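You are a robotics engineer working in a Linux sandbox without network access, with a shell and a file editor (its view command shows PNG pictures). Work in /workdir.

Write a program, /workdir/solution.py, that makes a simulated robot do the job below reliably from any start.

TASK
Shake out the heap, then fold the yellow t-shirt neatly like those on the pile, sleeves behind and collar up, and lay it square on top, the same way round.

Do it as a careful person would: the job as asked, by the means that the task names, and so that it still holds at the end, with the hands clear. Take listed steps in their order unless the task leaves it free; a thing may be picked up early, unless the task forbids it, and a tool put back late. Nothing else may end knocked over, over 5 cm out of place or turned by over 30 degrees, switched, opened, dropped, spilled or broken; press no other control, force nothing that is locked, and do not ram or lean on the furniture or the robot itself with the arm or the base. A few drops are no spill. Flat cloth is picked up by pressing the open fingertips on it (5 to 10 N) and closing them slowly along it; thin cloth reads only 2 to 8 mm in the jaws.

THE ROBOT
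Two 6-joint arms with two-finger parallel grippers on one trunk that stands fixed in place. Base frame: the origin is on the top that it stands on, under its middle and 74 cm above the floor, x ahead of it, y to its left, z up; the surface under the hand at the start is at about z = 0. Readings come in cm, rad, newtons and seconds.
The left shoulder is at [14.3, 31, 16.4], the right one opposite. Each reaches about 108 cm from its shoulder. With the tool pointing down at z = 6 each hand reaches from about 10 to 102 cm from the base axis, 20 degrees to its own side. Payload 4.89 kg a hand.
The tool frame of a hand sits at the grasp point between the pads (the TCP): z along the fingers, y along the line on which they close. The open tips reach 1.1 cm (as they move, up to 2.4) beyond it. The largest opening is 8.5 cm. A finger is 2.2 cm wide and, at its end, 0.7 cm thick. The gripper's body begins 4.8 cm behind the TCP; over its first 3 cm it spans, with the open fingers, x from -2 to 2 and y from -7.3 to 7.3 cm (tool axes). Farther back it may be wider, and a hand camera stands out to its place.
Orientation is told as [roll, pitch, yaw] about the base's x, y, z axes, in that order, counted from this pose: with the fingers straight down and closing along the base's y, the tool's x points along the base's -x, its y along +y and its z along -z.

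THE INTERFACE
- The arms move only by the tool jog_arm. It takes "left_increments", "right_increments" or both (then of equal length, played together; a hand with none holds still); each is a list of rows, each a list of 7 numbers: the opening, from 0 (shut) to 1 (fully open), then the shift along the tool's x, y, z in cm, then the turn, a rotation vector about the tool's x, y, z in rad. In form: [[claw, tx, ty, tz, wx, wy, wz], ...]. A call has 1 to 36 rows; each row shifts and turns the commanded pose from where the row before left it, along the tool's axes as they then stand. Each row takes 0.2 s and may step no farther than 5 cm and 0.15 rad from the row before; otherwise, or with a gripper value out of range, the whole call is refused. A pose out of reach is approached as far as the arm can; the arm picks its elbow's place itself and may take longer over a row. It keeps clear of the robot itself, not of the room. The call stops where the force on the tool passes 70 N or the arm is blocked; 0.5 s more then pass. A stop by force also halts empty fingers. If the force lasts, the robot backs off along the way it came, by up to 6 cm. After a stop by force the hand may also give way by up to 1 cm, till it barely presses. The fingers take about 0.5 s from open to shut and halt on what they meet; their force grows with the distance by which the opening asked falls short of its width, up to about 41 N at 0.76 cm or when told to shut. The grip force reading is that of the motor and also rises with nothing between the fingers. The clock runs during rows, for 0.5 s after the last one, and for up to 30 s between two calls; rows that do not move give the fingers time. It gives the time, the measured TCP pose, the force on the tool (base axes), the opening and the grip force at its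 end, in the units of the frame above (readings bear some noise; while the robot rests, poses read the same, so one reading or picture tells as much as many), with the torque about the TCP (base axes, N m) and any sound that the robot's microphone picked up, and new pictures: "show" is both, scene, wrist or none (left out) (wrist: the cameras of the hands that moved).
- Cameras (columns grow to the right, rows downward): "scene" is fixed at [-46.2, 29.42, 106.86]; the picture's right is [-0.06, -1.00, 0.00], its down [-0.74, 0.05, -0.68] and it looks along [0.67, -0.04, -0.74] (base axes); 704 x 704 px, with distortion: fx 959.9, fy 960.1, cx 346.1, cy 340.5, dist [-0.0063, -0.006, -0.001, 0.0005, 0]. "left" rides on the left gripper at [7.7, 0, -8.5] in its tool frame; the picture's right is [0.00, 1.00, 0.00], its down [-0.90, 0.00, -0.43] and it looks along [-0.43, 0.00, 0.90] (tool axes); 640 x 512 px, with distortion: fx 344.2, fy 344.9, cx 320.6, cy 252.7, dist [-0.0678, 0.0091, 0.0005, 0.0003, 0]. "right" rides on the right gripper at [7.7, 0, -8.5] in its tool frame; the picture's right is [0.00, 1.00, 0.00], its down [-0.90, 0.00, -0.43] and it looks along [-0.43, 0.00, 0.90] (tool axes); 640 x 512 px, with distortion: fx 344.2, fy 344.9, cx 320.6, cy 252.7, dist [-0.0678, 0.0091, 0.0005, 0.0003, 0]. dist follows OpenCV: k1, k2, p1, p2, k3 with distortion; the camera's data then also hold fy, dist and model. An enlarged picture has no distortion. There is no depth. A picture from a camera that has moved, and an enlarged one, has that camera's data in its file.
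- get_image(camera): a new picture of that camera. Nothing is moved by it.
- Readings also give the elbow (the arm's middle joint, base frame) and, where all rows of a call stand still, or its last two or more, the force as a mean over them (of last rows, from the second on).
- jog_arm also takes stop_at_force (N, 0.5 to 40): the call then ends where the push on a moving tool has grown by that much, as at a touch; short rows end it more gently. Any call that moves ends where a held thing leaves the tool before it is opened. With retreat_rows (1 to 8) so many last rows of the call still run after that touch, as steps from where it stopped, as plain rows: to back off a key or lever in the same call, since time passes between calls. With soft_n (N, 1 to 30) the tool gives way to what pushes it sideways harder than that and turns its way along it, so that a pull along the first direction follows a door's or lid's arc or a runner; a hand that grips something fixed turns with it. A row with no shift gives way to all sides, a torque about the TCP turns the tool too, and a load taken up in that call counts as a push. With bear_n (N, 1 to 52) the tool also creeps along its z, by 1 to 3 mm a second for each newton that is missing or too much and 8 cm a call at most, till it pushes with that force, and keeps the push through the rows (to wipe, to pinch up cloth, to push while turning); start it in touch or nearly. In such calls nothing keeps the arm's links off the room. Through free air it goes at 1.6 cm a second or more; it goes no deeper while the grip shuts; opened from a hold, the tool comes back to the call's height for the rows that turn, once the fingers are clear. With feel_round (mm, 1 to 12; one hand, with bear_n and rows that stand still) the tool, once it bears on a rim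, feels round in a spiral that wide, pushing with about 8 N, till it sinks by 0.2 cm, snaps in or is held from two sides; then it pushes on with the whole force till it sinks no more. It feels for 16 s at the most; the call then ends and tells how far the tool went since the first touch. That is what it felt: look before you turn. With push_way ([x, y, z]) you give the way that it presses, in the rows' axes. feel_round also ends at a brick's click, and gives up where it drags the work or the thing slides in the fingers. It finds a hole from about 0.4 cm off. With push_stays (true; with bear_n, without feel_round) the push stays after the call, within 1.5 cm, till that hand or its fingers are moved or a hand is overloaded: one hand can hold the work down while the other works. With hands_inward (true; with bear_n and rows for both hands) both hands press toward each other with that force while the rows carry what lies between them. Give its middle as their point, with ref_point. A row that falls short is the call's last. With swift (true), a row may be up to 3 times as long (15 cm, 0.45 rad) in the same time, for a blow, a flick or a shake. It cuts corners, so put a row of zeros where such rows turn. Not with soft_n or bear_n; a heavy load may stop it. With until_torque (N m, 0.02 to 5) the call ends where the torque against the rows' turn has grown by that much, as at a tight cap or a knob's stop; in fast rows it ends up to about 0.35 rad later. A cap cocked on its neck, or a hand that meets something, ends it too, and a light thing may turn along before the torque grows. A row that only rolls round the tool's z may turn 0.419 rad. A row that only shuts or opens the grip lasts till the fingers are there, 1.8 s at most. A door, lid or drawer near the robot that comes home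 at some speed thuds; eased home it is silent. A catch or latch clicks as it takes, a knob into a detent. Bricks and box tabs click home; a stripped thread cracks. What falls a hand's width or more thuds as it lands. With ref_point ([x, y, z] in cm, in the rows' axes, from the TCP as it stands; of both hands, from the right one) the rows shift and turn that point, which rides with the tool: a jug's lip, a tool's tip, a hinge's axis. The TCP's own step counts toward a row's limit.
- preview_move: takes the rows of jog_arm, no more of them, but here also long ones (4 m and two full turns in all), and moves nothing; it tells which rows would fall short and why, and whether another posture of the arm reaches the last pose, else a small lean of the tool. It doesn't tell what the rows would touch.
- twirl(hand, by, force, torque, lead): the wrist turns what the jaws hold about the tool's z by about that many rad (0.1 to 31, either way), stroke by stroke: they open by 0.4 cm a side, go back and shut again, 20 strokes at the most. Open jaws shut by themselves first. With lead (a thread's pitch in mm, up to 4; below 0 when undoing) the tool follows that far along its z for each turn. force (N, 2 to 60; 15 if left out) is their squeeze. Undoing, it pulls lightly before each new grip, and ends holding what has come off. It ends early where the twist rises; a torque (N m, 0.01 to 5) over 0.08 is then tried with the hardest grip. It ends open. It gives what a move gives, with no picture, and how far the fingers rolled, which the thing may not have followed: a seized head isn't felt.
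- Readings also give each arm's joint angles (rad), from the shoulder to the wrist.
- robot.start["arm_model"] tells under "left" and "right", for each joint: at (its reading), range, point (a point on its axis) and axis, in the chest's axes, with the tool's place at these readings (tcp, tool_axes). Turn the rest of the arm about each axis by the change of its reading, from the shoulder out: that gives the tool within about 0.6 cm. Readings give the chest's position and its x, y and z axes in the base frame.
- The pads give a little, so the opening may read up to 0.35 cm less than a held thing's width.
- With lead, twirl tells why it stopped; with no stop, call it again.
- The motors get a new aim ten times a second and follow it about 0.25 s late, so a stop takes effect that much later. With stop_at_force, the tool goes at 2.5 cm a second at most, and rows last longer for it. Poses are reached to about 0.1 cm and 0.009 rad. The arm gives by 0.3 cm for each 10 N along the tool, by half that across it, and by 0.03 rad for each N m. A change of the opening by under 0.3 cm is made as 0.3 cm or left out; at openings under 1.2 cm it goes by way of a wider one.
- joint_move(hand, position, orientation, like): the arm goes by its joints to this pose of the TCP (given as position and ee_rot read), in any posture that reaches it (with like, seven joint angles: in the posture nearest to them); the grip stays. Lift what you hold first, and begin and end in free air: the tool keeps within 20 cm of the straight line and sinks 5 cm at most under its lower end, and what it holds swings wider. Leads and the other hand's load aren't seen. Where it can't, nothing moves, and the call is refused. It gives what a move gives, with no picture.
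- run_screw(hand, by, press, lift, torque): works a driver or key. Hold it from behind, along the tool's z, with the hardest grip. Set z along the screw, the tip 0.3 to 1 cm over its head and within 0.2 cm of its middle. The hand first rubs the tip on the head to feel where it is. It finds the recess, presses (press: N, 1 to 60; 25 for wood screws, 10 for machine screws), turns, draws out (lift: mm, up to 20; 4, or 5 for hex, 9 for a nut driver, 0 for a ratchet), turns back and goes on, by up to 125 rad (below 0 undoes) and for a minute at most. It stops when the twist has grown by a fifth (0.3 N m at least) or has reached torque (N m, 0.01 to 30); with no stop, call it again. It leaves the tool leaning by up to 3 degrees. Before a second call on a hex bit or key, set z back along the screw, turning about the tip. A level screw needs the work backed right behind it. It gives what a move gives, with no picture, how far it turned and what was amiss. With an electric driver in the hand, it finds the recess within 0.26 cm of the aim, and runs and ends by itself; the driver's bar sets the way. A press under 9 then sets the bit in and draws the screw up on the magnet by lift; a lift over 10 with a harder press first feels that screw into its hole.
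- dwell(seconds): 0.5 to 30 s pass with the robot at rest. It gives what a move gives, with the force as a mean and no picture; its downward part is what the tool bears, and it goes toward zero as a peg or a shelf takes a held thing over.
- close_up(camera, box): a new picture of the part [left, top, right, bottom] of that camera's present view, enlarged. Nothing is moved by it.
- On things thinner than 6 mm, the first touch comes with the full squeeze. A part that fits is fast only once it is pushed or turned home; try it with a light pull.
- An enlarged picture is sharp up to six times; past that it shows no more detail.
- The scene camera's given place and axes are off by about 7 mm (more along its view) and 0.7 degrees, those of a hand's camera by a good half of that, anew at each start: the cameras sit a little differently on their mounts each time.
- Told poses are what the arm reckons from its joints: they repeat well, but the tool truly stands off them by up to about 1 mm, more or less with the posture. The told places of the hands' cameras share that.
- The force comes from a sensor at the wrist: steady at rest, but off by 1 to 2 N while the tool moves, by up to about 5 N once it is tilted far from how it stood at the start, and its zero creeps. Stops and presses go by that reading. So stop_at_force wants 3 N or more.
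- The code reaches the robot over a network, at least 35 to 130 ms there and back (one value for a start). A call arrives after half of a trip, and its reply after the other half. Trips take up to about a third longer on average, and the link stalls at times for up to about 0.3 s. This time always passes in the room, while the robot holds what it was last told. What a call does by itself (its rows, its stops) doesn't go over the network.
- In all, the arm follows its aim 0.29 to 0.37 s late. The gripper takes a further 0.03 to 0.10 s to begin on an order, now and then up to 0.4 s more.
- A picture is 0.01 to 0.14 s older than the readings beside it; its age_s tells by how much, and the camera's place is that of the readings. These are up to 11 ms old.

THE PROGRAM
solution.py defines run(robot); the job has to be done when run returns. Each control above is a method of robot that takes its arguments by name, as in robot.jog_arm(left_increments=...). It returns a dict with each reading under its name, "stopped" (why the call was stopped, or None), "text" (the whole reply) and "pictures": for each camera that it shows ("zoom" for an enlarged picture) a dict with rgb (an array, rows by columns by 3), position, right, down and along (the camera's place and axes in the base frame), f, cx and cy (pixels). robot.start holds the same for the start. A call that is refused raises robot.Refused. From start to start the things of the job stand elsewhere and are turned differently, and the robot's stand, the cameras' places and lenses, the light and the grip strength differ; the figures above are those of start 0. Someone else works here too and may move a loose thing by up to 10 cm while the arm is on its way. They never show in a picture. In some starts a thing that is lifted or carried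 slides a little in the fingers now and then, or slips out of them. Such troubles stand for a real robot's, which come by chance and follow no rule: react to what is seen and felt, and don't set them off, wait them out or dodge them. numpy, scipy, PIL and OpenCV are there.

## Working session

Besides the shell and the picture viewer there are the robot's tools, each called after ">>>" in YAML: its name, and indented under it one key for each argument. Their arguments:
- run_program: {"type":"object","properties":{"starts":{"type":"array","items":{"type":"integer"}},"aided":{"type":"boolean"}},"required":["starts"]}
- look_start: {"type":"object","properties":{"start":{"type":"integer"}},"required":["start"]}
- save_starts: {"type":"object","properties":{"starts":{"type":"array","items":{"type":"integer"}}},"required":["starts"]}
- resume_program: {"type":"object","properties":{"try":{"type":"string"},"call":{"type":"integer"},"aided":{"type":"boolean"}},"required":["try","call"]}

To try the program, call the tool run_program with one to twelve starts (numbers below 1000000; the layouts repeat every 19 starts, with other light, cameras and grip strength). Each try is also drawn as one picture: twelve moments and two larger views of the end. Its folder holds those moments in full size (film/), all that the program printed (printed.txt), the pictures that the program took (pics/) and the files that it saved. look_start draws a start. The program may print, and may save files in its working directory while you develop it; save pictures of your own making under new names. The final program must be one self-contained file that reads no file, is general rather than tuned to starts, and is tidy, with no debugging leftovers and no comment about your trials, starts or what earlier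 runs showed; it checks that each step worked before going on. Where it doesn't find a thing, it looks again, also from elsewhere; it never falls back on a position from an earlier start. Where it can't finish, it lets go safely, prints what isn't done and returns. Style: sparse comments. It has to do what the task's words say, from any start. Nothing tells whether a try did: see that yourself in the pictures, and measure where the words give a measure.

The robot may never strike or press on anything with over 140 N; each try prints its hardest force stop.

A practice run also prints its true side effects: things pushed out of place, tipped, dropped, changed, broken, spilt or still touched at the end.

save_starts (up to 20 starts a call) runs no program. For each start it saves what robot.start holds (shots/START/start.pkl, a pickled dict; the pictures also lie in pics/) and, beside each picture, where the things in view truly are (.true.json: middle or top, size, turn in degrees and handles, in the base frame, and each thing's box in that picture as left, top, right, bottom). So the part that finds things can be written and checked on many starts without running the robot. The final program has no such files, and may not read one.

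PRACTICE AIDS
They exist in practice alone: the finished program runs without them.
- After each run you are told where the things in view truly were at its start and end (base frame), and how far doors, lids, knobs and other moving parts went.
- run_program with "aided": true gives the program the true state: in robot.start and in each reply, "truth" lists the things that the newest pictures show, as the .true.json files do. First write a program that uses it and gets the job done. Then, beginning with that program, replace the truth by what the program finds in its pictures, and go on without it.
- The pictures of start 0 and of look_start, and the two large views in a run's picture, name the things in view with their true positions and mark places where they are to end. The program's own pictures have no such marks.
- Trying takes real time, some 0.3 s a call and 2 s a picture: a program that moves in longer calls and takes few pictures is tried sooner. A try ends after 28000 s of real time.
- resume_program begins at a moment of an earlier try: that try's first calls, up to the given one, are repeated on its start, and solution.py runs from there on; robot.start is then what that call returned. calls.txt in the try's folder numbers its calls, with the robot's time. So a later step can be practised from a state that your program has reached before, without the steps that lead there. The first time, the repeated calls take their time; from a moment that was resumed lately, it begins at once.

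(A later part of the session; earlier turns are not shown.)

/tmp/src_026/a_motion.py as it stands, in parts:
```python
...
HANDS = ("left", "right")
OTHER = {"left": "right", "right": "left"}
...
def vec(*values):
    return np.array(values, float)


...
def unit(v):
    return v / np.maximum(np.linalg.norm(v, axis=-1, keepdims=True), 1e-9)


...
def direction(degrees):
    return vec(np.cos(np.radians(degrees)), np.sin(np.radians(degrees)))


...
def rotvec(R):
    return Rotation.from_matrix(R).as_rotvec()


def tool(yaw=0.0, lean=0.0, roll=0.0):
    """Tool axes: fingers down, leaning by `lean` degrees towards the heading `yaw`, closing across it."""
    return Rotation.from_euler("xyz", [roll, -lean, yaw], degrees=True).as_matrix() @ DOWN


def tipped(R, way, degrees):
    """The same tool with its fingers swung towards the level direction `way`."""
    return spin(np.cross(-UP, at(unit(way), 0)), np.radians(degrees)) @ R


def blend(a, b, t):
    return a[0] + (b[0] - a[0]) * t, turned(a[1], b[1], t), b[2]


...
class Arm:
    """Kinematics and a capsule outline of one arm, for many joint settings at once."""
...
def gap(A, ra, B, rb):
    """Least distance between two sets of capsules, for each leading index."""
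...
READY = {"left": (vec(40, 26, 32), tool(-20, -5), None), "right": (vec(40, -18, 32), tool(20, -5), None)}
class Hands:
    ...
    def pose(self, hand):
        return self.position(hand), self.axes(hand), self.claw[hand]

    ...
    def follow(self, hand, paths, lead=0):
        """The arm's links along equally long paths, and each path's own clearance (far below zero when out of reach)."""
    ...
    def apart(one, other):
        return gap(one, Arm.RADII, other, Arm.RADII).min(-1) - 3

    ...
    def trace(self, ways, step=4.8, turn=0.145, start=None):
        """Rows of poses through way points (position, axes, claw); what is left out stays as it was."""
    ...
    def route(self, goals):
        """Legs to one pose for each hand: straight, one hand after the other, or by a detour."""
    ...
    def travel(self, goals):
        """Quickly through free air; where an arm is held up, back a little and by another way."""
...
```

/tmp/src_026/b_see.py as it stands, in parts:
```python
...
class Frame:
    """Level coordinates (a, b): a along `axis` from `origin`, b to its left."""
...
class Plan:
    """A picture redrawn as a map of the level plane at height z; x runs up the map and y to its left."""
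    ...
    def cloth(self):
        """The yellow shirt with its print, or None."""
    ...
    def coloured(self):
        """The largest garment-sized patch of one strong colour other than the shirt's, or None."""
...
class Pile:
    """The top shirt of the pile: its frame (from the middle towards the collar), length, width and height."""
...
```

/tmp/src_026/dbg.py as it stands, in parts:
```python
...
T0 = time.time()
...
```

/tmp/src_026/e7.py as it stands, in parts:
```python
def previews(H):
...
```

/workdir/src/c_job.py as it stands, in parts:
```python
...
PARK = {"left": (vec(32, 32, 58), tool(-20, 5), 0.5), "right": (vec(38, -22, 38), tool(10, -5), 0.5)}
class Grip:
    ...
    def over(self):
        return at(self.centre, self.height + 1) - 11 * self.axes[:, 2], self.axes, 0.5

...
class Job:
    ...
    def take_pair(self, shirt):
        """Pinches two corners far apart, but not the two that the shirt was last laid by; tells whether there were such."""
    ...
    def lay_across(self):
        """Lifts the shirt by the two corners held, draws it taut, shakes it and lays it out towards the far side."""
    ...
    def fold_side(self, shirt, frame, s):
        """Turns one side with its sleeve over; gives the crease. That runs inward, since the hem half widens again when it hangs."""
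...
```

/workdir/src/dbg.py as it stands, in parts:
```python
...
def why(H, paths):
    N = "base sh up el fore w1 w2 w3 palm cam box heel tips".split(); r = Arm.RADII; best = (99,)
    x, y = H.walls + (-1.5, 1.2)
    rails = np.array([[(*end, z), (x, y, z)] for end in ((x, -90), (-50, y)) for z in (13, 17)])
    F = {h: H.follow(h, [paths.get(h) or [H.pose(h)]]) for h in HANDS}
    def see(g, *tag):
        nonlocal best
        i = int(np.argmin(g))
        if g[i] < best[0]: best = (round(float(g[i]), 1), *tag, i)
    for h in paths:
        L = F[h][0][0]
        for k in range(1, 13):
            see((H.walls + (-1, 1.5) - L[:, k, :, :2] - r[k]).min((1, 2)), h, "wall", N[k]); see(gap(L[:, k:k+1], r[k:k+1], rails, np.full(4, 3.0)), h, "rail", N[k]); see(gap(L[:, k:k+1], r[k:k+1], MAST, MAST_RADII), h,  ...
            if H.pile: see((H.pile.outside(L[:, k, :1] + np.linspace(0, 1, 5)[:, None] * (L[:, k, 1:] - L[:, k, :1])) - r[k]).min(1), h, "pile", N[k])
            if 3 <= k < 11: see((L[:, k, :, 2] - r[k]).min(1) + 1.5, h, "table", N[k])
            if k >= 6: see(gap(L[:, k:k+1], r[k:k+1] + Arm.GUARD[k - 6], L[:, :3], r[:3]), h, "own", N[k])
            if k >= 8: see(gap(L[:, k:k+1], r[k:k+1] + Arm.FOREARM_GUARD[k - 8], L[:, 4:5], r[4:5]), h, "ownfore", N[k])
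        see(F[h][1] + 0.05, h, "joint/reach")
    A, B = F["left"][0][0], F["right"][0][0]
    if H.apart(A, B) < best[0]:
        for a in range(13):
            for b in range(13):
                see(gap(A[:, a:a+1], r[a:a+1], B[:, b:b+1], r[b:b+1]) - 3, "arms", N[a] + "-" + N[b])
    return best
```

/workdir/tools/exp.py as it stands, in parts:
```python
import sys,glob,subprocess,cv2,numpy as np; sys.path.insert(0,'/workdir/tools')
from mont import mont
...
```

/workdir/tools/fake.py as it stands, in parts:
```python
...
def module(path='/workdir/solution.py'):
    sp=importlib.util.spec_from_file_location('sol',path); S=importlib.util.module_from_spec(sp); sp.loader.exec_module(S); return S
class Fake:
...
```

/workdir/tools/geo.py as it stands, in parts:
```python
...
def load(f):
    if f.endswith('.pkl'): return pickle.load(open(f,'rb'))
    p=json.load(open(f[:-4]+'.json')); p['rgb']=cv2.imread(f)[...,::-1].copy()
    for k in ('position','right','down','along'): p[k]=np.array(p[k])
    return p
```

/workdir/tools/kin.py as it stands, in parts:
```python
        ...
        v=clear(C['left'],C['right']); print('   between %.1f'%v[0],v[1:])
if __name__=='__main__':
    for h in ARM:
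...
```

```bash
cd /workdir; cat > /tmp/rec.py <<'E'
import sys,re,glob,pickle,os; sys.path.insert(0,'/workdir/tools')
from fake import *
S=module(); os.chdir('/tmp/fk'); S.keep=lambda *a:None; S.note=lambda *a:None
N = "base sh up el fore w1 w2 w3 palm cam box heel tips".split(); r=S.Arm.RADII
def prep(run,lay,lane,pz):
    F=Fake(S,lay); J=S.Job(F); H=J.hands
    pic=pickle.load(open(f'/workdir/runs/{run}/v01_pile.pkl','rb')); H.walls=pic['walls']; H.pile=S.Pile(S.Plan(pic,pz,H.walls).coloured()); J.lane=lane
    H.travel({"left":(S.vec(42,lane-1,50),S.tool(0,-14),1.0),"right":S.PARK["right"]})
    return F,J,H
def shape(run,f,z,H): return S.Plan(pickle.load(open(f'/workdir/runs/{run}/{f}.pkl','rb')),z,H.walls).cloth()
def report(H,paths):
    L={h:H.follow(h,[paths[h]])[0][0] for h in S.HANDS}
    for i in range(len(paths['left'])):
        A,B=L['left'][i:i+1],L['right'][i:i+1]
        G=sorted((float(S.gap(A[:,a:a+1],r[a:a+1],B[:,b:b+1],r[b:b+1])[0]),N[a],N[b]) for a in range(13) for b in range(13))[:3]
        own={h:min((round(float(S.gap(X[:,a:a+1],r[a:a+1],X[:,b:b+1],r[b:b+1])[0]),1),N[a],N[b]) for a in range(5,13) for b in range(0,5) if a-b>2) for h,X in (('l',A),('r',B))}
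        mast=[round(float(S.gap(X[:,2:],r[2:],S.MAST,S.MAST_RADII)[0]),1) for X in (A,B)]
        print(i,paths['left'][i][0].round(1),paths['right'][i][0].round(1),[(round(g,1),a,b) for g,a,b in G],own,mast)
class Stop(Exception): pass
if __name__=='__main__':
    F,J,H=prep('035_start76',0,23.5,3.6)
    sh=shape('035_start76','v07_look',1.3,H)
    def carry(ways,step=3.5):
        shut=[i for i,p in enumerate(ways['left']) if p[2]==0]
        paths=H.trace({h:w[shut[0]:shut[-1]+1] for h,w in ways.items()},step); report(H,paths); pickle.dump(paths,open('/tmp/p76.pkl','wb'))
    J.carry=carry
    J.fold_side(sh,S.Frame((11,23),S.direction(-0.5)),1)
    print('--81')
    F,J,H=prep('035_start81',5,24,5.3)
    sh=shape('035_start81','v09_look',0.6,H)
    def pinch(grips,*a,**k):
        goals={h:g.over() for h,g in grips.items()}; legs=H.route(goals); print(len(legs))
        paths=H.trace({h:[leg.get(h,(None,)) for leg in legs] for h in S.HANDS},9,.3); report(H,paths); pickle.dump(paths,open('/tmp/p81.pkl','wb'))
    J.pinch=pinch; J.take_pair(sh)
    print('--78')
    F,J,H=prep('035_start78',2,24,5)
    sh=shape('035_start78','v08_look',0.6,H); J.take_pair(sh)
    go=H.go
    def go2(ways,step=4.8):
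        paths=H.trace(ways,step); report(H,paths); pickle.dump(paths,open('/tmp/p78.pkl','wb')); raise Stop
    H.go=go2
    try: J.lay_across()
    except Stop: pass
E
python /tmp/rec.py 2>&1 | cut -c1-260; sed -n 282,305p src/c_job.py
```

```text
    choose: room 1.1 cost 3.3
    line 10.4 sleeve [22.5 23.1 19.8 19.3]
    left [23.4 45. ] [ 0. 30. -4.] [39. 24. 14.]
    right [55.5 38.3] [  0. -21.  16.] [ 38. -28.  -1.]
0 [24.3 42.3  5.6] [54.5 35.8  4.5] [(8.3, 'box', 'cam'), (8.7, 'w2', 'w2'), (8.7, 'w2', 'w1')] {'l': (6.1, 'cam', 'base'), 'r': (8.3, 'w3', 'fore')} [20.0, 13.1]
1 [24.4 41.7  7.3] [54.5 35.5  5.7] [(8.2, 'box', 'cam'), (8.3, 'w2', 'w2'), (8.3, 'w2', 'w1')] {'l': (6.5, 'cam', 'base'), 'r': (8.1, 'w3', 'fore')} [18.6, 12.9]
2 [24.2 39.9  9.1] [54.4 34.4  6.8] [(7.8, 'w3', 'w2'), (7.9, 'box', 'cam'), (8.2, 'w2', 'w2')] {'l': (6.7, 'cam', 'sh'), 'r': (8.3, 'w3', 'fore')} [16.7, 13.6]
3 [24.1 38.  10.9] [54.3 33.3  7.8] [(7.3, 'w3', 'w2'), (7.8, 'box', 'cam'), (7.9, 'w3', 'w1')] {'l': (7.3, 'cam', 'sh'), 'r': (8.5, 'w3', 'fore')} [15.8, 14.2]
4 [23.9 35.5 11.8] [54.2 31.8  8.3] [(6.8, 'w3', 'w2'), (7.2, 'w3', 'w1'), (7.5, 'box', 'cam')] {'l': (8.0, 'cam', 'sh'), 'r': (8.7, 'w3', 'fore')} [16.7, 15.0]
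5 [23.7 33.  12.8] [54.1 30.3  8.8] [(6.2, 'w3', 'w2'), (6.5, 'w3', 'w1'), (7.0, 'w2', 'w2')] {'l': (8.7, 'w3', 'fore'), 'r': (9.0, 'w3', 'fore')} [18.4, 15.8]
6 [23.5 31.1 12.1] [54.  29.1  8.4] [(5.9, 'w3', 'w2'), (6.1, 'w3', 'w1'), (6.7, 'w2', 'w2')] {'l': (8.7, 'w3', 'fore'), 'r': (9.3, 'w3', 'fore')} [19.9, 16.3]
7 [23.4 29.1 11.5] [53.9 28.   8. ] [(5.5, 'w3', 'w2'), (5.7, 'w3', 'w1'), (6.3, 'w2', 'w2')] {'l': (8.7, 'w3', 'fore'), 'r': (9.6, 'w3', 'fore')} [20.6, 16.8]
8 [23.2 27.1  9.7] [53.8 26.8  6.9] [(5.1, 'w3', 'w2'), (5.2, 'w3', 'w1'), (6.0, 'w2', 'w2')] {'l': (8.7, 'w3', 'fore'), 'r': (9.8, 'w3', 'fore')} [20.9, 17.2]
9 [23.1 25.2  7.9] [53.7 25.6  5.8] [(4.7, 'w3', 'w2'), (4.8, 'w3', 'w1'), (5.7, 'w2', 'w2')] {'l': (8.7, 'w3', 'fore'), 'r': (10.1, 'w3', 'fore')} [20.6, 17.6]
10 [22.9 23.8  6.6] [53.6 24.7  5.2] [(4.5, 'w3', 'w2'), (4.6, 'w3', 'w1'), (5.6, 'w2', 'w2')] {'l': (8.6, 'w3', 'fore'), 'r': (10.4, 'w3', 'fore')} [18.2, 17.9]
11 [22.8 22.4  5.4] [53.6 23.8  4.6] [(4.4, 'w3', 'w2'), (4.4, 'w3', 'w1'), (5.5, 'w2', 'w2')] {'l': (8.5, 'w3', 'fore'), 'r': (10.7, 'w3', 'fore')} [15.9, 18.2]
12 [22.9 22.6  4.8] [53.6 24.   4.1] [(4.6, 'w3', 'w2'), (4.7, 'w3', 'w1'), (5.7, 'w2', 'w2')] {'l': (8.4, 'w3', 'fore'), 'r': (10.9, 'w3', 'fore')} [15.4, 18.2]
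--81
    pairs [([[11.7, 28.3], [58.5, 16.4]], np.float64(48.3)), ([[14.0, 33.1], [58.5, 16.4]], np.float64(47.5)), ([[57.7, 29.4], [11.9, 18.3]], np.float64(47.2))]
    choose: room 1.2 cost 4.9
2
0 [38.2 23.3 43.5] [ 38. -22.  38.] [(32.2, 'palm', 'palm'), (33.8, 'heel', 'palm'), (34.0, 'palm', 'w3')] {'l': (9.8, 'w3', 'fore'), 'r': (9.7, 'w3', 'fore')} [20.5, 20.6]
1 [34.5 23.5 37. ] [ 38. -22.  38.] [(31.8, 'palm', 'palm'), (33.7, 'palm', 'heel'), (33.8, 'w3', 'palm')] {'l': (9.6, 'w3', 'fore'), 'r': (9.7, 'w3', 'fore')} [20.5, 20.6]
2 [30.7 23.8 30.5] [ 38. -22.  38.] [(32.7, 'w3', 'palm'), (33.0, 'w2', 'palm'), (33.1, 'palm', 'palm')] {'l': (9.4, 'w3', 'fore'), 'r': (9.7, 'w3', 'fore')} [20.6, 20.6]
3 [27.  24.1 24. ] [ 38. -22.  38.] [(32.9, 'w3', 'palm'), (33.3, 'w2', 'palm'), (34.2, 'w1', 'palm')] {'l': (9.3, 'w3', 'fore'), 'r': (9.7, 'w3', 'fore')} [20.8, 20.6]
4 [23.2 24.3 17.5] [ 38. -22.  38.] [(33.9, 'w2', 'palm'), (33.9, 'w1', 'palm'), (34.6, 'w3', 'palm')] {'l': (9.2, 'w3', 'fore'), 'r': (9.7, 'w3', 'fore')} [21.0, 20.6]
5 [19.5 24.6 11. ] [ 38. -22.  38.] [(34.7, 'w2', 'palm'), (34.9, 'w1', 'palm'), (36.0, 'w2', 'heel')] {'l': (9.1, 'w3', 'fore'), 'r': (9.7, 'w3', 'fore')} [19.1, 20.6]
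6 [19.5 24.6 11. ] [ 40.6 -15.   33.7] [(28.9, 'w2', 'palm'), (28.9, 'w1', 'palm'), (30.3, 'w2', 'heel')] {'l': (9.1, 'w3', 'fore'), 'r': (9.6, 'w3', 'fore')} [19.1, 21.2]
7 [19.5 24.6 11. ] [43.2 -7.9 29.4] [(22.1, 'w2', 'cam'), (22.1, 'w1', 'cam'), (24.0, 'w2', 'palm')] {'l': (9.1, 'w3', 'fore'), 'r': (9.3, 'w3', 'fore')} [19.1, 21.9]
8 [19.5 24.6 11. ] [45.8 -0.9 25.2] [(14.9, 'w2', 'cam'), (15.3, 'w1', 'cam'), (15.4, 'w3', 'cam')] {'l': (9.1, 'w3', 'fore'), 'r': (9.0, 'w3', 'fore')} [19.1, 21.4]
9 [19.5 24.6 11. ] [48.4  6.2 20.9] [(8.4, 'w3', 'cam'), (9.4, 'w2', 'cam'), (11.5, 'box', 'cam')] {'l': (9.1, 'w3', 'fore'), 'r': (8.5, 'w3', 'fore')} [19.1, 19.9]
10 [19.5 24.6 11. ] [51.  13.2 16.6] [(7.1, 'w3', 'cam'), (8.1, 'w2', 'cam'), (8.7, 'box', 'cam')] {'l': (9.1, 'w3', 'fore'), 'r': (8.1, 'w3', 'fore')} [19.1, 18.5]
11 [19.5 24.6 11. ] [53.6 20.3 12.3] [(7.3, 'w2', 'w2'), (7.3, 'w1', 'w2'), (8.1, 'w2', 'w1')] {'l': (9.1, 'w3', 'fore'), 'r': (7.6, 'w3', 'fore')} [19.1, 16.4]
--78
    pairs [([[58.4, 38.5], [12.8, 17.6]], np.float64(50.3)), ([[58.4, 38.5], [15.8, 13.7]], np.float64(49.3)), ([[13.2, 28.4], [60.2, 14.6]], np.float64(49.0)), ([[25.1, 45.1], [60.2, 14.6]], np.float64(46.5))]
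    choose: room 1.3 cost 4.3
0 [55.4 35.3  6.7] [18.4 18.4  6.3] [(7.8, 'sh', 'box'), (8.1, 'w2', 'w3'), (8.3, 'sh', 'palm')] {'l': (8.3, 'w3', 'fore'), 'r': (12.0, 'w3', 'fore')} [20.3, 14.0]
1 [54.6 34.5  9.8] [20.3 18.7  9. ] [(6.2, 'w2', 'w3'), (6.7, 'w2', 'w2'), (6.8, 'w1', 'w3')] {'l': (8.3, 'w3', 'fore'), 'r': (12.0, 'w3', 'fore')} [20.3, 14.5]
2 [53.8 33.7 13. ] [22.2 19.  11.8] [(4.7, 'w2', 'w3'), (4.7, 'w2', 'w2'), (5.0, 'w1', 'w3')] {'l': (8.2, 'w3', 'fore'), 'r': (11.9, 'w3', 'fore')} [20.3, 15.0]
3 [53.2 33.9 15.2] [23.4 17.6 14. ] [(5.7, 'w2', 'w3'), (5.8, 'w1', 'w3'), (6.4, 'w2', 'w2')] {'l': (8.4, 'w3', 'fore'), 'r': (12.0, 'w3', 'fore')} [20.3, 16.2]
4 [52.6 34.2 17.3] [24.7 16.1 16.3] [(7.5, 'w2', 'w3'), (7.5, 'w1', 'w3'), (8.4, 'w2', 'w2')] {'l': (8.6, 'w3', 'fore'), 'r': (12.1, 'w3', 'fore')} [20.3, 17.2]
5 [52.  34.5 19.5] [26.  14.7 18.5] [(9.8, 'w2', 'w3'), (9.8, 'w1', 'w3'), (10.4, 'w2', 'w2')] {'l': (8.8, 'w3', 'fore'), 'r': (12.1, 'w3', 'fore')} [20.3, 18.2]
6 [51.5 34.7 21.7] [27.3 13.3 20.8] [(11.9, 'cam', 'palm'), (12.2, 'w2', 'w3'), (12.2, 'w1', 'w3')] {'l': (9.0, 'w3', 'fore'), 'r': (12.1, 'w3', 'fore')} [20.3, 19.1]
7 [50.9 35.  23.9] [28.6 11.8 23. ] [(14.0, 'cam', 'palm'), (14.7, 'w2', 'box'), (14.8, 'w1', 'box')] {'l': (9.2, 'w3', 'fore'), 'r': (12.1, 'w3', 'fore')} [19.7, 19.9]
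8 [50.3 35.3 26. ] [29.9 10.4 25.3] [(16.5, 'w2', 'box'), (16.5, 'w1', 'box'), (16.8, 'cam', 'palm')] {'l': (9.4, 'w3', 'fore'), 'r': (12.1, 'w3', 'fore')} [18.8, 20.5]
9 [49.7 35.5 28.2] [31.2  9.  27.5] [(18.4, 'w2', 'box'), (18.4, 'w1', 'box'), (19.8, 'w2', 'w3')] {'l': (9.6, 'w3', 'fore'), 'r': (12.0, 'w3', 'fore')} [18.0, 21.1]
10 [49.2 35.8 30.4] [32.4  7.5 29.8] [(20.4, 'w2', 'box'), (20.4, 'w1', 'box'), (21.7, 'palm', 'palm')] {'l': (9.8, 'w3', 'fore'), 'r': (11.9, 'w3', 'fore')} [17.3, 21.6]
11 [48.6 36.1 32.6] [33.7  6.1 32. ] [(22.3, 'w2', 'box'), (22.4, 'w1', 'box'), (23.4, 'palm', 'palm')] {'l': (9.9, 'w3', 'fore'), 'r': (11.8, 'w3', 'fore')} [16.8, 22.0]
12 [48.  36.3 34.8] [35.   4.7 34.3] [(24.1, 'w2', 'box'), (24.4, 'palm', 'box'), (24.4, 'w1', 'box')] {'l': (10.1, 'w3', 'fore'), 'r': (11.7, 'w3', 'fore')} [16.3, 22.3]
13 [47.4 36.6 36.9] [36.3  3.2 36.5] [(25.5, 'palm', 'box'), (25.9, 'w2', 'box'), (26.5, 'w1', 'box')] {'l': (10.2, 'w3', 'fore'), 'r': (11.6, 'w3', 'fore')} [16.0, 22.4]
14 [46.9 36.8 39.1] [37.6  1.8 38.8] [(26.8, 'palm', 'box'), (27.8, 'w2', 'box'), (28.5, 'w3', 'box')] {'l': (10.4, 'cam', 'fore'), 'r': (11.4, 'w3', 'fore')} [15.8, 22.2]
15 [46.3 37.1 41.3] [38.9  0.4 41. ] [(28.4, 'palm', 'box'), (29.7, 'w2', 'box'), (30.2, 'w3', 'box')] {'l': (10.4, 'cam', 'fore'), 'r': (11.2, 'w3', 'fore')} [15.7, 22.1]
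16 [45.7 37.4 43.5] [40.1 -1.1 43.3] [(30.2, 'palm', 'box'), (31.6, 'box', 'box'), (31.6, 'w2', 'box')] {'l': (10.5, 'cam', 'fore'), 'r': (10.9, 'w3', 'fore')} [15.9, 22.0]
17 [45.1 37.6 45.6] [41.4 -2.5 45.5] [(32.1, 'palm', 'box'), (32.7, 'box', 'box'), (33.5, 'w2', 'box')] {'l': (10.6, 'cam', 'fore'), 'r': (10.7, 'w3', 'fore')} [16.2, 21.9]
18 [44.6 37.9 47.8] [42.7 -4.  47.8] [(33.9, 'box', 'box'), (34.2, 'palm', 'box'), (35.1, 'palm', 'palm')] {'l': (10.6, 'w3', 'fore'), 'r': (10.4, 'w3', 'fore')} [16.7, 21.8]
19 [44.  38.2 50. ] [44.  -5.4 50. ] [(35.3, 'box', 'box'), (36.4, 'palm', 'box'), (36.4, 'box', 'palm')] {'l': (10.7, 'w3', 'fore'), 'r': (10.1, 'w3', 'fore')} [17.4, 21.7]
        H.travel({taker: (vec(50, 6 + 14 * s, 42), tool(0, -15), 1.0)})
        shirt = self.view(taker, 1.0).cloth()
        if not shirt:
            raise Trouble("the yellow shirt is not where it was laid")
        keep(H, shirt, "line")  #dbg
        reach = np.linalg.norm(shirt.outline - held, axis=1)
        end = self.take_corner(taker, shirt, reach - 0.12 * shirt.outline[:, 0])
        print("    length", np.linalg.norm(end - held).round(1))  #dbg
        return np.linalg.norm(end - held)

    def lay_across(self):
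        """Lifts the shirt by the two corners held, draws it taut, shakes it and lays it out towards the far side."""
        H = self.hands
        span = min(np.linalg.norm(H.position("left") - H.position("right")), 52)
        left = float(np.clip(self.pile_edge(15, 34) + 43, 37, max(37, H.walls[1] - 17)))
        H.go({h: [H.backed(h, 10), (vec(44, left - 3 - span * (s < 0), 50), tool(-50 * s, 10), 0)] for h, s in SIDE.items()})
        H.play(H.trace({"right": [(vec(44, left - 58, 50),)]}, 1), stop_at_force=4)
        note(H, "taut")  #dbg
        span = H.position("left")[1] - H.position("right")[1] - 1
        self.shake(HANDS, 10)
        options = {}
        for h, s in SIDE.items():
            y, end = left - span * (s < 0), H.walls[0] - 10.5
            options[h] = []
```

```bash
cd /workdir; cat > src/x5.py <<'E'


import os
def run(robot):
    H = Hands(robot); H.walls = vec(99, 99)
    seed = int(os.getcwd().split("start")[-1]) if "start" in os.getcwd() else 0
    rng = np.random.default_rng(seed)
    H.travel({h: (*READY[h][:2], 0.5) for h in HANDS})
    out, t0 = [], time.process_time()
    def rows(h, poses):
        p, R, _ = H.pose(h); table = []
        for q, Q, claw in poses:
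            table.append([float(v) for v in (claw, *(R.T @ (q - p)), *rotvec(R.T @ Q))]); p, R = q, Q
        return table
    while len(out) < 45 and time.time() - T0 < 420:
        n = 40
        G = {h: [(vec(rng.uniform(18, 58), rng.uniform(-12, 42) , rng.uniform(4, 22)), tipped(tool(rng.uniform(-115, 115)), direction(rng.uniform(0, 360)), rng.uniform(0, 42)), rng.choice([0, 0.5])) for _ in range(n)] for h in HANDS}
        F = {h: H.follow(h, [[g] for g in G[h]], lead=5) for h in HANDS}
        ok = {h: np.flatnonzero(F[h][1] > 1.8) for h in HANDS}
        for i, j in zip(ok["left"], ok["right"]):
            g = H.apart(F["left"][0][i], F["right"][0][j]) + 3
            if not -4 < g < 3.5: continue
            goal = {"left": G["left"][i], "right": G["right"][j]}
            for _ in range(6):
                mover = HANDS[rng.integers(2)]
                d = 16 * unit(rng.normal(size=3) + vec(0, SIDE_[mover], 0.3))
                pre = dict(goal); pre[mover] = (goal[mover][0] + d, *goal[mover][1:])
                if pre[mover][0][2] < 4: continue
                paths = H.trace({h: [pre[h]] for h in HANDS}, 8, 0.3)
                L = {h: H.follow(h, [paths[h]]) for h in HANDS}
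                if min(L[h][1][0] for h in HANDS) < 1.5 or H.apart(L["left"][0], L["right"][0])[0] + 3 < 10: continue
                r = robot.preview_move(**{h + "_increments": rows(h, [pre[h], goal[h]]) for h in HANDS})
                out.append((pre, goal, mover, r["text"]))
                break
    pickle.dump((out, dict(H.now, pictures=None), robot.start["arm_model"]), open("previews.dat", "wb"))
    print(len(out), time.time() - T0)
    for o in out[:3]: print(o[2], o[3][:300])
SIDE_ = {"left": 1, "right": -1}
E
cp solution.py /tmp/solution_035.py; cp -r src /tmp/src_035
tools/mk.sh src/a_motion.py src/b_see.py src/dbg.py src/x5.py; cd /tmp/fk; timeout 100 python - <<'E'
import sys,time; sys.path.insert(0,'/workdir/tools')
from fake import *
S=module(); F=Fake(S,3); n=[0]; t=time.time()
def pv(**k): n[0]+=1; return dict(text='x')
F.preview_move=pv; S.T0=time.time()-390
S.run(F)
E
```

```text
45 398.61050486564636
right x
right x
right x
```

>>> run_program:
  starts: [0,1,2,3,4,5,6,7,8,9,10,11]
  aided: true

```text
start 0: the program ran to its end; ended at 17 s after 46 calls; force stops 0; side effects: none; picture: runs/036_start0/film.png
truly, at the start (base frame, cm): yellow t-shirt middle [27.6, 47.9, 3.5], its own corners (two of the hem, then the upper outer ends) [[19.7, 49.9, 0.2], [27.5, 50.3, 0.1], [27.3, 37.9, 0.1], [23.0, 56.2, 0.3]], the middle of its top edge [35.7, 41.1, 0.2], 17% lying open; folded blue t-shirt middle [22.9, -15.4, 5.2], turned -59.0 degrees; folded red t-shirt middle [23.5, -15.9, 3.1], turned -58.0 degrees; folded grey t-shirt middle [23.7, -15.1, 1.0], turned -61.0 degrees
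truly, at the end (base frame, cm): yellow t-shirt middle [27.6, 47.9, 3.5], its own corners (two of the hem, then the upper outer ends) [[19.7, 49.9, 0.2], [27.5, 50.3, 0.1], [27.3, 37.9, 0.1], [23.0, 56.2, 0.3]], the middle of its top edge [35.7, 41.1, 0.2], 17% lying open; folded blue t-shirt middle [22.9, -15.4, 5.2], turned -59.0 degrees; folded red t-shirt middle [23.5, -15.9, 3.1], turned -58.0 degrees; folded grey t-shirt middle [23.7, -15.1, 1.0], turned -61.0 degrees
45 59.342575788497925
right every row is in reach
right every row is in reach
right every row is in reach

start 1: the program ran to its end; ended at 14 s after 46 calls; force stops 0; side effects: none; picture: runs/036_start1/film.png
truly, at the start (base frame, cm): yellow t-shirt middle [30.3, 27.9, 3.5], its own corners (two of the hem, then the upper outer ends) [[22.6, 30.3, 0.2], [30.4, 30.2, 0.1], [29.4, 17.9, 0.1], [26.3, 36.4, 0.3]], the middle of its top edge [38.0, 20.5, 0.2], 17% lying open; folded blue t-shirt middle [18.0, -17.6, 5.2], turned -82.0 degrees; folded red t-shirt middle [18.7, -17.7, 3.1], turned -81.0 degrees; folded grey t-shirt middle [19.2, -17.0, 1.0], turned -83.0 degrees
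truly, at the end (base frame, cm): yellow t-shirt middle [30.3, 27.9, 3.5], its own corners (two of the hem, then the upper outer ends) [[22.6, 30.3, 0.2], [30.4, 30.2, 0.1], [29.4, 17.9, 0.1], [26.3, 36.4, 0.3]], the middle of its top edge [38.0, 20.5, 0.2], 17% lying open; folded blue t-shirt middle [18.0, -17.6, 5.2], turned -82.0 degrees; folded red t-shirt middle [18.7, -17.7, 3.1], turned -81.0 degrees; folded grey t-shirt middle [19.2, -17.0, 1.0], turned -83.0 degrees
45 51.8795120716095
left every row is in reach
left every row is in reach
right every row is in reach

start 2: the program ran to its end; ended at 17 s after 49 calls; force stops 0; side effects: none; picture: runs/036_start2/film.png
truly, at the start (base frame, cm): yellow t-shirt middle [31.6, 47.7, 3.5], its own corners (two of the hem, then the upper outer ends) [[23.6, 47.1, 0.2], [30.9, 49.9, 0.1], [34.5, 38.2, 0.1], [24.7, 54.2, 0.3]], the middle of its top edge [41.5, 43.8, 0.2], 17% lying open; folded blue t-shirt middle [22.6, -14.1, 5.2], turned -117.0 degrees; folded red t-shirt middle [22.5, -14.6, 3.1], turned -116.0 degrees; folded grey t-shirt middle [23.2, -14.1, 1.0], turned -118.0 degrees
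truly, at the end (base frame, cm): yellow t-shirt middle [31.6, 47.7, 3.5], its own corners (two of the hem, then the upper outer ends) [[23.6, 47.1, 0.2], [30.9, 49.9, 0.1], [34.5, 38.2, 0.1], [24.7, 54.2, 0.3]], the middle of its top edge [41.5, 43.8, 0.2], 17% lying open; folded blue t-shirt middle [22.6, -14.1, 5.2], turned -117.0 degrees; folded red t-shirt middle [22.5, -14.6, 3.1], turned -116.0 degrees; folded grey t-shirt middle [23.2, -14.1, 1.0], turned -118.0 degrees
48 55.69506287574768
right every row is in reach
left every row is in reach
right every row is in reach

start 3: the program ran to its end; ended at 21 s after 48 calls; force stops 0; side effects: none; picture: runs/036_start3/film.png
truly, at the start (base frame, cm): yellow t-shirt middle [29.4, 35.9, 3.5], its own corners (two of the hem, then the upper outer ends) [[21.8, 33.0, 0.2], [28.1, 37.8, 0.1], [34.9, 27.5, 0.1], [20.9, 40.1, 0.3]], the middle of its top edge [40.0, 34.8, 0.2], 17% lying open; folded blue t-shirt middle [28.7, -20.3, 5.2], turned -113.0 degrees; folded red t-shirt middle [28.6, -21.0, 3.1], turned -112.0 degrees; folded grey t-shirt middle [29.3, -20.5, 1.0], turned -115.0 degrees
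truly, at the end (base frame, cm): yellow t-shirt middle [29.4, 35.9, 3.5], its own corners (two of the hem, then the upper outer ends) [[21.8, 33.0, 0.2], [28.1, 37.8, 0.1], [34.9, 27.5, 0.1], [20.9, 40.1, 0.3]], the middle of its top edge [40.0, 34.8, 0.2], 17% lying open; folded blue t-shirt middle [28.7, -20.3, 5.2], turned -113.0 degrees
47 62.468745470047
right every row is in reach
left every row is in reach
right every row is in reach

start 4: the program ran to its end; ended at 17 s after 50 calls; force stops 0; side effects: none; picture: runs/036_start4/film.png
truly, at the start (base frame, cm): yellow t-shirt middle [31.5, 29.6, 3.5], its own corners (two of the hem, then the upper outer ends) [[23.4, 29.2, 0.2], [30.8, 31.8, 0.1], [34.1, 19.9, 0.1], [24.7, 36.3, 0.3]], the middle of its top edge [41.2, 25.3, 0.2], 18% lying open; folded blue t-shirt middle [25.8, -21.8, 5.2], turned -78.0 degrees; folded red t-shirt middle [26.5, -21.9, 3.1], turned -77.0 degrees
truly, at the end (base frame, cm): yellow t-shirt middle [31.5, 29.6, 3.5], its own corners (two of the hem, then the upper outer ends) [[23.4, 29.2, 0.2], [30.8, 31.8, 0.1], [34.1, 19.9, 0.1], [24.7, 36.3, 0.3]], the middle of its top edge [41.2, 25.3, 0.2], 18% lying open; folded blue t-shirt middle [25.8, -21.8, 5.2], turned -78.0 degrees; folded grey t-shirt middle [26.9, -21.1, 1.0], turned -80.0 degrees
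49 55.03741502761841
right every row is in reach
right every row is in reach
right every row is in reach

start 5: the program ran to its end; ended at 20 s after 49 calls; force stops 0; side effects: none; picture: runs/036_start5/film.png
truly, at the start (base frame, cm): yellow t-shirt middle [28.8, 28.5, 3.5], its own corners (two of the hem, then the upper outer ends) [[20.7, 28.9, 0.2], [28.3, 30.8, 0.1], [30.5, 18.7, 0.1], [22.6, 35.7, 0.3]], the middle of its top edge [38.1, 23.4, 0.2], 17% lying open
truly, at the end (base frame, cm): yellow t-shirt middle [28.8, 28.5, 3.5], its own corners (two of the hem, then the upper outer ends) [[20.7, 28.9, 0.2], [28.3, 30.8, 0.1], [30.5, 18.7, 0.1], [22.6, 35.7, 0.3]], the middle of its top edge [38.1, 23.4, 0.2], 17% lying open; folded blue t-shirt middle [20.5, -13.8, 5.2], turned -76.0 degrees; folded red t-shirt middle [21.1, -13.9, 3.1], turned -74.0 degrees; folded grey t-shirt middle [21.6, -13.1, 1.0], turned -77.0 degrees
48 71.65511083602905
left left hand would fall short: row 2 (row 2: the arm would meet the other arm; short by 11.1 cm and 0.0 rad; another posture of the arm reaches the last pose)
left left hand would fall short: row 2 (row 2: the arm would meet the other arm; short by 7.7 cm and 0.0 rad; another posture of the arm reaches the last pose)
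left every row is in reach

start 6: the program ran to its end; ended at 17 s after 50 calls; force stops 0; side effects: none; picture: runs/036_start6/film.png
truly, at the start (base frame, cm): yellow t-shirt middle [27.6, 27.3, 3.5], its own corners (two of the hem, then the upper outer ends) [[19.6, 26.7, 0.2], [26.9, 29.5, 0.1], [30.6, 17.8, 0.1], [20.7, 33.8, 0.3]], the middle of its top edge [37.5, 23.4, 0.2], 17% lying open; folded blue t-shirt middle [18.9, -14.4, 5.2], turned -91.0 degrees; folded red t-shirt middle [19.2, -15.1, 3.1], turned -90.0 degrees; folded grey t-shirt middle [19.7, -14.7, 1.0], turned -93.0 degrees
truly, at the end (base frame, cm): yellow t-shirt middle [27.6, 27.3, 3.5], its own corners (two of the hem, then the upper outer ends) [[19.6, 26.7, 0.2], [26.9, 29.5, 0.1], [30.6, 17.8, 0.1], [20.7, 33.8, 0.3]], the middle of its top edge [37.5, 23.4, 0.2], 17% lying open; folded blue t-shirt middle [18.9, -14.4, 5.2], turned -91.0 degrees; folded red t-shirt middle [19.2, -15.1, 3.1], turned -90.0 degrees; folded grey t-shirt middle [19.7, -14.7, 1.0], turned -93.0 degrees
49 58.78003907203674
right right hand would fall short: row 2 (row 2: the arm would meet the other arm; short by 8.5 cm and 0.0 rad; no clear posture reaches the last pose from here)
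right every row is in reach
right every row is in reach

start 7: the program ran to its end; ended at 16 s after 48 calls; force stops 0; side effects: none; picture: runs/036_start7/film.png
truly, at the start (base frame, cm): yellow t-shirt middle [28.8, 20.2, 3.5], its own corners (two of the hem, then the upper outer ends) [[20.9, 22.0, 0.2], [28.7, 22.5, 0.1], [28.6, 10.1, 0.1], [24.1, 28.4, 0.3]], the middle of its top edge [36.9, 13.4, 0.2], 17% lying open
truly, at the end (base frame, cm): yellow t-shirt middle [28.8, 20.2, 3.5], its own corners (two of the hem, then the upper outer ends) [[20.9, 22.0, 0.2], [28.7, 22.5, 0.1], [28.6, 10.1, 0.1], [24.1, 28.4, 0.3]], the middle of its top edge [36.9, 13.4, 0.2], 17% lying open; folded blue t-shirt middle [15.0, -21.4, 5.2], turned -97.0 degrees; folded red t-shirt middle [15.2, -22.5, 3.1], turned -96.0 degrees; folded grey t-shirt middle [15.8, -22.2, 1.0], turned -98.0 degrees
47 61.7185742855072
left left hand would fall short: row 2 (row 2: the arm would meet the other arm; short by 3.7 cm and 0.0 rad; another posture of the arm reaches the last pose)
right every row is in reach
right every row is in reach

start 8: the program ran to its end; ended at 18 s after 49 calls; force stops 0; side effects: none; picture: runs/036_start8/film.png
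truly, at the start (base frame, cm): yellow t-shirt middle [26.0, 28.6, 3.5], its own corners (two of the hem, then the upper outer ends) [[18.2, 30.8, 0.2], [26.0, 30.9, 0.1], [25.4, 18.6, 0.1], [21.7, 37.0, 0.3]], the middle of its top edge [33.9, 21.5, 0.2], 17% lying open; folded blue t-shirt middle [22.2, -19.1, 5.2], turned -75.0 degrees; folded red t-shirt middle [22.9, -19.2, 3.1], turned -74.0 degrees; folded grey t-shirt middle [23.3, -18.4, 1.0], turned -76.0 degrees
truly, at the end (base frame, cm): yellow t-shirt middle [26.0, 28.6, 3.5], its own corners (two of the hem, then the upper outer ends) [[18.2, 30.8, 0.2], [26.0, 30.9, 0.1], [25.4, 18.6, 0.1], [21.7, 37.0, 0.3]], the middle of its top edge [33.9, 21.5, 0.2], 17% lying open; folded blue t-shirt middle [22.2, -19.1, 5.2], turned -75.0 degrees; folded red t-shirt middle [22.9, -19.2, 3.1], turned -74.0 degrees; folded grey t-shirt middle [23.3, -18.4, 1.0], turned -76.0 degrees
48 60.182204246520996
left every row is in reach
left every row is in reach
left every row is in reach

start 9: the program ran to its end; ended at 13 s after 46 calls; force stops 0; side effects: none; picture: runs/036_start9/film.png
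truly, at the start (base frame, cm): yellow t-shirt middle [26.6, 27.2, 3.5], its own corners (two of the hem, then the upper outer ends) [[19.3, 30.6, 0.2], [27.0, 29.5, 0.1], [24.4, 17.4, 0.1], [23.7, 36.2, 0.3]], the middle of its top edge [33.2, 18.9, 0.2], 17% lying open
truly, at the end (base frame, cm): yellow t-shirt middle [26.6, 27.2, 3.5], its own corners (two of the hem, then the upper outer ends) [[19.3, 30.6, 0.2], [27.0, 29.5, 0.1], [24.4, 17.4, 0.1], [23.7, 36.2, 0.3]], the middle of its top edge [33.2, 18.9, 0.2], 17% lying open; folded blue t-shirt middle [14.5, -20.3, 5.2], turned -95.0 degrees; folded red t-shirt middle [14.6, -21.3, 3.1], turned -93.0 degrees; folded grey t-shirt middle [15.2, -20.9, 1.0], turned -96.0 degrees
45 48.68516278266907
left every row is in reach
right every row is in reach
right every row is in reach

start 10: the program ran to its end; ended at 17 s after 50 calls; force stops 0; side effects: none; picture: runs/036_start10/film.png
truly, at the start (base frame, cm): yellow t-shirt middle [30.4, 20.0, 3.5], its own corners (two of the hem, then the upper outer ends) [[22.8, 17.1, 0.2], [29.1, 21.9, 0.1], [35.9, 11.6, 0.1], [21.9, 24.2, 0.3]], the middle of its top edge [41.0, 18.9, 0.2], 17% lying open; folded blue t-shirt middle [24.9, -22.9, 5.2], turned -99.0 degrees; folded red t-shirt middle [25.0, -24.2, 3.1], turned -98.0 degrees
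truly, at the end (base frame, cm): yellow t-shirt middle [30.4, 20.0, 3.5], its own corners (two of the hem, then the upper outer ends) [[22.8, 17.1, 0.2], [29.1, 21.9, 0.1], [35.9, 11.6, 0.1], [21.9, 24.2, 0.3]], the middle of its top edge [41.0, 18.9, 0.2], 17% lying open; folded blue t-shirt middle [24.9, -22.9, 5.2], turned -99.0 degrees; folded grey t-shirt middle [25.7, -23.9, 1.0], turned -101.0 degrees
49 65.72443437576294
right every row is in reach
left every row is in reach
right every row is in reach

start 11: the program ran to its end; ended at 18 s after 53 calls; force stops 0; side effects: none; picture: runs/036_start11/film.png
truly, at the start (base frame, cm): yellow t-shirt middle [23.6, 17.2, 3.5], its own corners (two of the hem, then the upper outer ends) [[15.8, 19.3, 0.2], [23.6, 19.5, 0.1], [23.1, 7.2, 0.1], [19.2, 25.6, 0.3]], the middle of its top edge [31.5, 10.2, 0.2], 18% lying open; folded blue t-shirt middle [30.9, -27.8, 5.2], turned -96.0 degrees; folded red t-shirt middle [31.1, -28.9, 3.1], turned -95.0 degrees; folded grey t-shirt middle [31.7, -28.6, 1.0], turned -98.0 degrees
truly, at the end (base frame, cm): yellow t-shirt middle [23.6, 17.2, 3.5], its own corners (two of the hem, then the upper outer ends) [[15.8, 19.3, 0.2], [23.6, 19.5, 0.1], [23.1, 7.2, 0.1], [19.2, 25.6, 0.3]], the middle of its top edge [31.5, 10.2, 0.2], 18% lying open; folded blue t-shirt middle [30.9, -27.8, 5.2], turned -96.0 degrees
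52 59.3973023891449
right right hand would fall short: row 2 (row 2: the arm would meet the other arm; short by 1.9 cm and 0.0 rad; another posture of the arm reaches the last pose)
right right hand would fall short: row 2 (row 2: the arm would meet the other arm; short by 9.2 cm and 0.0 rad; another posture of the arm reaches the last pose)
right every row is in reach
```

```bash
cd /workdir; cat > /tmp/cal.py <<'E'
import sys,re,glob,pickle,os; sys.path.insert(0,'/workdir/tools')
from fake import *
S=module('/tmp/solution_035.py'); N = "base sh up el fore w1 w2 w3 palm cam box heel tips".split(); r=S.Arm.RADII
class R_: pass
rows=[]
for f in sorted(glob.glob('/workdir/runs/036_*/previews.dat')):
    out,now,model=pickle.load(open(f,'rb')); R=R_(); R.start=dict(now,arm_model=model); H=S.Hands(R)
    for pre,goal,mover,text in out:
        m=re.search(r'(\w+) hand would fall short: row (\d).*?\(row \d: ([^;]*); short by ([\d.]+) cm and ([\d.]+)',text)
        oth=S.OTHER[mover]
        d=float(m[4]) if m and m[1]==mover and m[2]=='2' else 0
        stop=S.blend(goal[mover],pre[mover],d/16)
        A=H.follow(mover,[[stop]],lead=8)[0][0]; B=H.follow(oth,[[goal[oth]]],lead=8)[0][0]; C=H.follow(oth,[[H.pose(oth)]])[0][0]
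        G=np.array([[S.gap(A[:,a:a+1],r[a:a+1],B[:,b:b+1],r[b:b+1])[0] for b in range(13)] for a in range(13)])
        i=np.unravel_index(G.argmin(),G.shape)
        rows.append((mover,m and (m[1],m[2],m[3],d),G,round(G.min(),1),N[i[0]],N[i[1]],round(float(S.gap(A,r,C,r)[0]),1),A,B,stop,goal[oth]))
pickle.dump(rows,open('/tmp/cal.pkl','wb'))
ok=[x for x in rows if not x[1]]; bad=[x for x in rows if x[1]]
print(len(ok),len(bad)); print('ok gap previewed',np.percentile([x[3] for x in ok],[0,10,50,90]),'current',np.percentile([x[6] for x in ok],[0,2,5,10,50]))
for x in bad[:45]: print(x[0],x[1],x[3:7])
E
python /tmp/cal.py
```

```text
405 167
ok gap previewed [-3.9  -1.56  1.5   3.1 ] current [-5.7   -4.292 -2.38   2.24  16.8  ]
right ('right', '2', 'the arm would meet the other arm', 3.3) (np.float64(3.4), 'w3', 'up', 4.5)
left ('left', '2', 'the arm would meet the other arm', 8.1) (np.float64(6.1), 'box', 'w3', 30.2)
left ('left', '2', 'the arm would meet the other arm', 2.1) (np.float64(2.8), 'tips', 'w2', 28.4)
right ('right', '2', 'the arm would meet the other arm', 4.3) (np.float64(2.4), 'w3', 'w2', 7.9)
right ('right', '2', 'the arm would meet the other arm', 4.3) (np.float64(1.0), 'box', 'w2', 4.7)
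right ('right', '2', 'the arm would meet the other arm', 5.4) (np.float64(3.0), 'w3', 'w2', 9.8)
right ('right', '2', 'the arm would meet the other arm', 6.1) (np.float64(5.5), 'palm', 'w1', 23.8)
right ('right', '2', 'the arm would meet the other arm', 3.2) (np.float64(1.6), 'box', 'w2', 11.5)
right ('right', '2', 'the arm would meet the other arm', 2.6) (np.float64(2.5), 'palm', 'sh', 5.0)
left ('left', '2', 'the arm would meet the other arm', 4.5) (np.float64(0.3), 'w3', 'w2', 18.8)
right ('right', '2', 'the arm would meet the other arm', 0.4) (np.float64(3.3), 'box', 'w2', -5.3)
left ('left', '2', 'the arm would meet the other arm', 5.8) (np.float64(5.4), 'w2', 'w3', 18.9)
right ('right', '2', 'the arm would meet the other arm', 8.3) (np.float64(5.2), 'cam', 'up', 10.2)
right ('right', '2', 'the arm would meet the other arm', 4.9) (np.float64(4.2), 'el', 'w2', 1.4)
right ('right', '2', 'the arm would meet the other arm', 5.7) (np.float64(1.7), 'palm', 'w3', 23.8)
left ('left', '2', 'the arm would meet the other arm', 9.1) (np.float64(8.2), 'w3', 'w3', 34.5)
left ('left', '2', 'the arm would meet the other arm', 6.2) (np.float64(4.9), 'cam', 'w3', 41.0)
right ('right', '2', 'the arm would meet the other arm', 2.6) (np.float64(-1.4), 'cam', 'palm', 10.3)
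right ('right', '2', 'the arm would meet the other arm', 1.8) (np.float64(0.2), 'palm', 'w2', -5.4)
right ('right', '2', 'the arm would meet the other arm', 4.8) (np.float64(1.4), 'tips', 'box', 20.6)
left ('left', '2', 'the arm would meet the other arm', 11.0) (np.float64(6.5), 'tips', 'w3', 31.0)
left ('left', '2', 'the arm would meet the other arm', 0.9) (np.float64(-1.2), 'w3', 'palm', 19.2)
left ('left', '2', 'the arm would meet the other arm', 4.6) (np.float64(0.1), 'palm', 'w2', 9.9)
right ('right', '2', 'the arm would meet the other arm', 0.4) (np.float64(2.4), 'w3', 'palm', 2.3)
right ('right', '2', 'the arm would meet the other arm', 3.2) (np.float64(-0.1), 'palm', 'w2', 4.3)
right ('right', '2', 'the arm would meet the other arm', 10.3) (np.float64(5.9), 'w2', 'w2', 0.9)
right ('right', '2', 'the arm would meet the other arm', 4.9) (np.float64(2.1), 'w3', 'palm', 4.5)
right ('right', '2', 'the arm would meet the other arm', 1.9) (np.float64(-0.6), 'w2', 'box', 25.2)
right ('right', '2', 'the arm would meet the other arm', 5.4) (np.float64(2.0), 'box', 'w2', 10.4)
left ('left', '2', 'the arm would meet the other arm', 2.2) (np.float64(1.4), 'cam', 'w3', 11.6)
right ('right', '2', 'the arm would meet the other arm', 9.1) (np.float64(4.1), 'palm', 'w2', 17.2)
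left ('left', '2', 'the arm would meet the other arm', 1.1) (np.float64(-1.9), 'palm', 'palm', 31.2)
right ('right', '2', 'the arm would meet the other arm', 4.4) (np.float64(3.0), 'w3', 'box', 1.8)
left ('left', '2', 'the arm would meet the other arm', 2.1) (np.float64(-0.7), 'w3', 'box', 17.4)
left ('left', '2', 'the arm would meet the other arm', 7.5) (np.float64(3.5), 'cam', 'w3', 38.4)
left ('left', '2', 'the arm would meet the other arm', 5.0) (np.float64(4.2), 'w3', 'el', 25.5)
right ('right', '2', 'the arm would meet the other arm', 7.9) (np.float64(5.8), 'w2', 'w2', 12.1)
right ('right', '2', 'the arm would meet the other arm', 4.6) (np.float64(-0.5), 'w3', 'w2', 17.5)
left ('left', '2', 'the arm would meet the other arm', 2.0) (np.float64(-1.9), 'tips', 'w3', 39.1)
right ('right', '2', 'the arm would meet the other arm', 4.6) (np.float64(0.4), 'cam', 'sh', 5.2)
right ('right', '2', 'the arm would meet the other arm', 4.5) (np.float64(3.2), 'w3', 'cam', 15.5)
left ('left', '2', 'the arm would meet the other arm', 5.6) (np.float64(2.3), 'box', 'w2', 19.6)
right ('right', '2', 'the arm would meet the other arm', 1.9) (np.float64(4.4), 'w2', 'w3', 24.3)
left ('left', '2', 'the arm would meet the other arm', 6.2) (np.float64(4.2), 'w2', 'palm', 16.6)
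right ('right', '2', 'the arm would meet the other arm', 1.5) (np.float64(1.7), 'w3', 'palm', 16.7)
```

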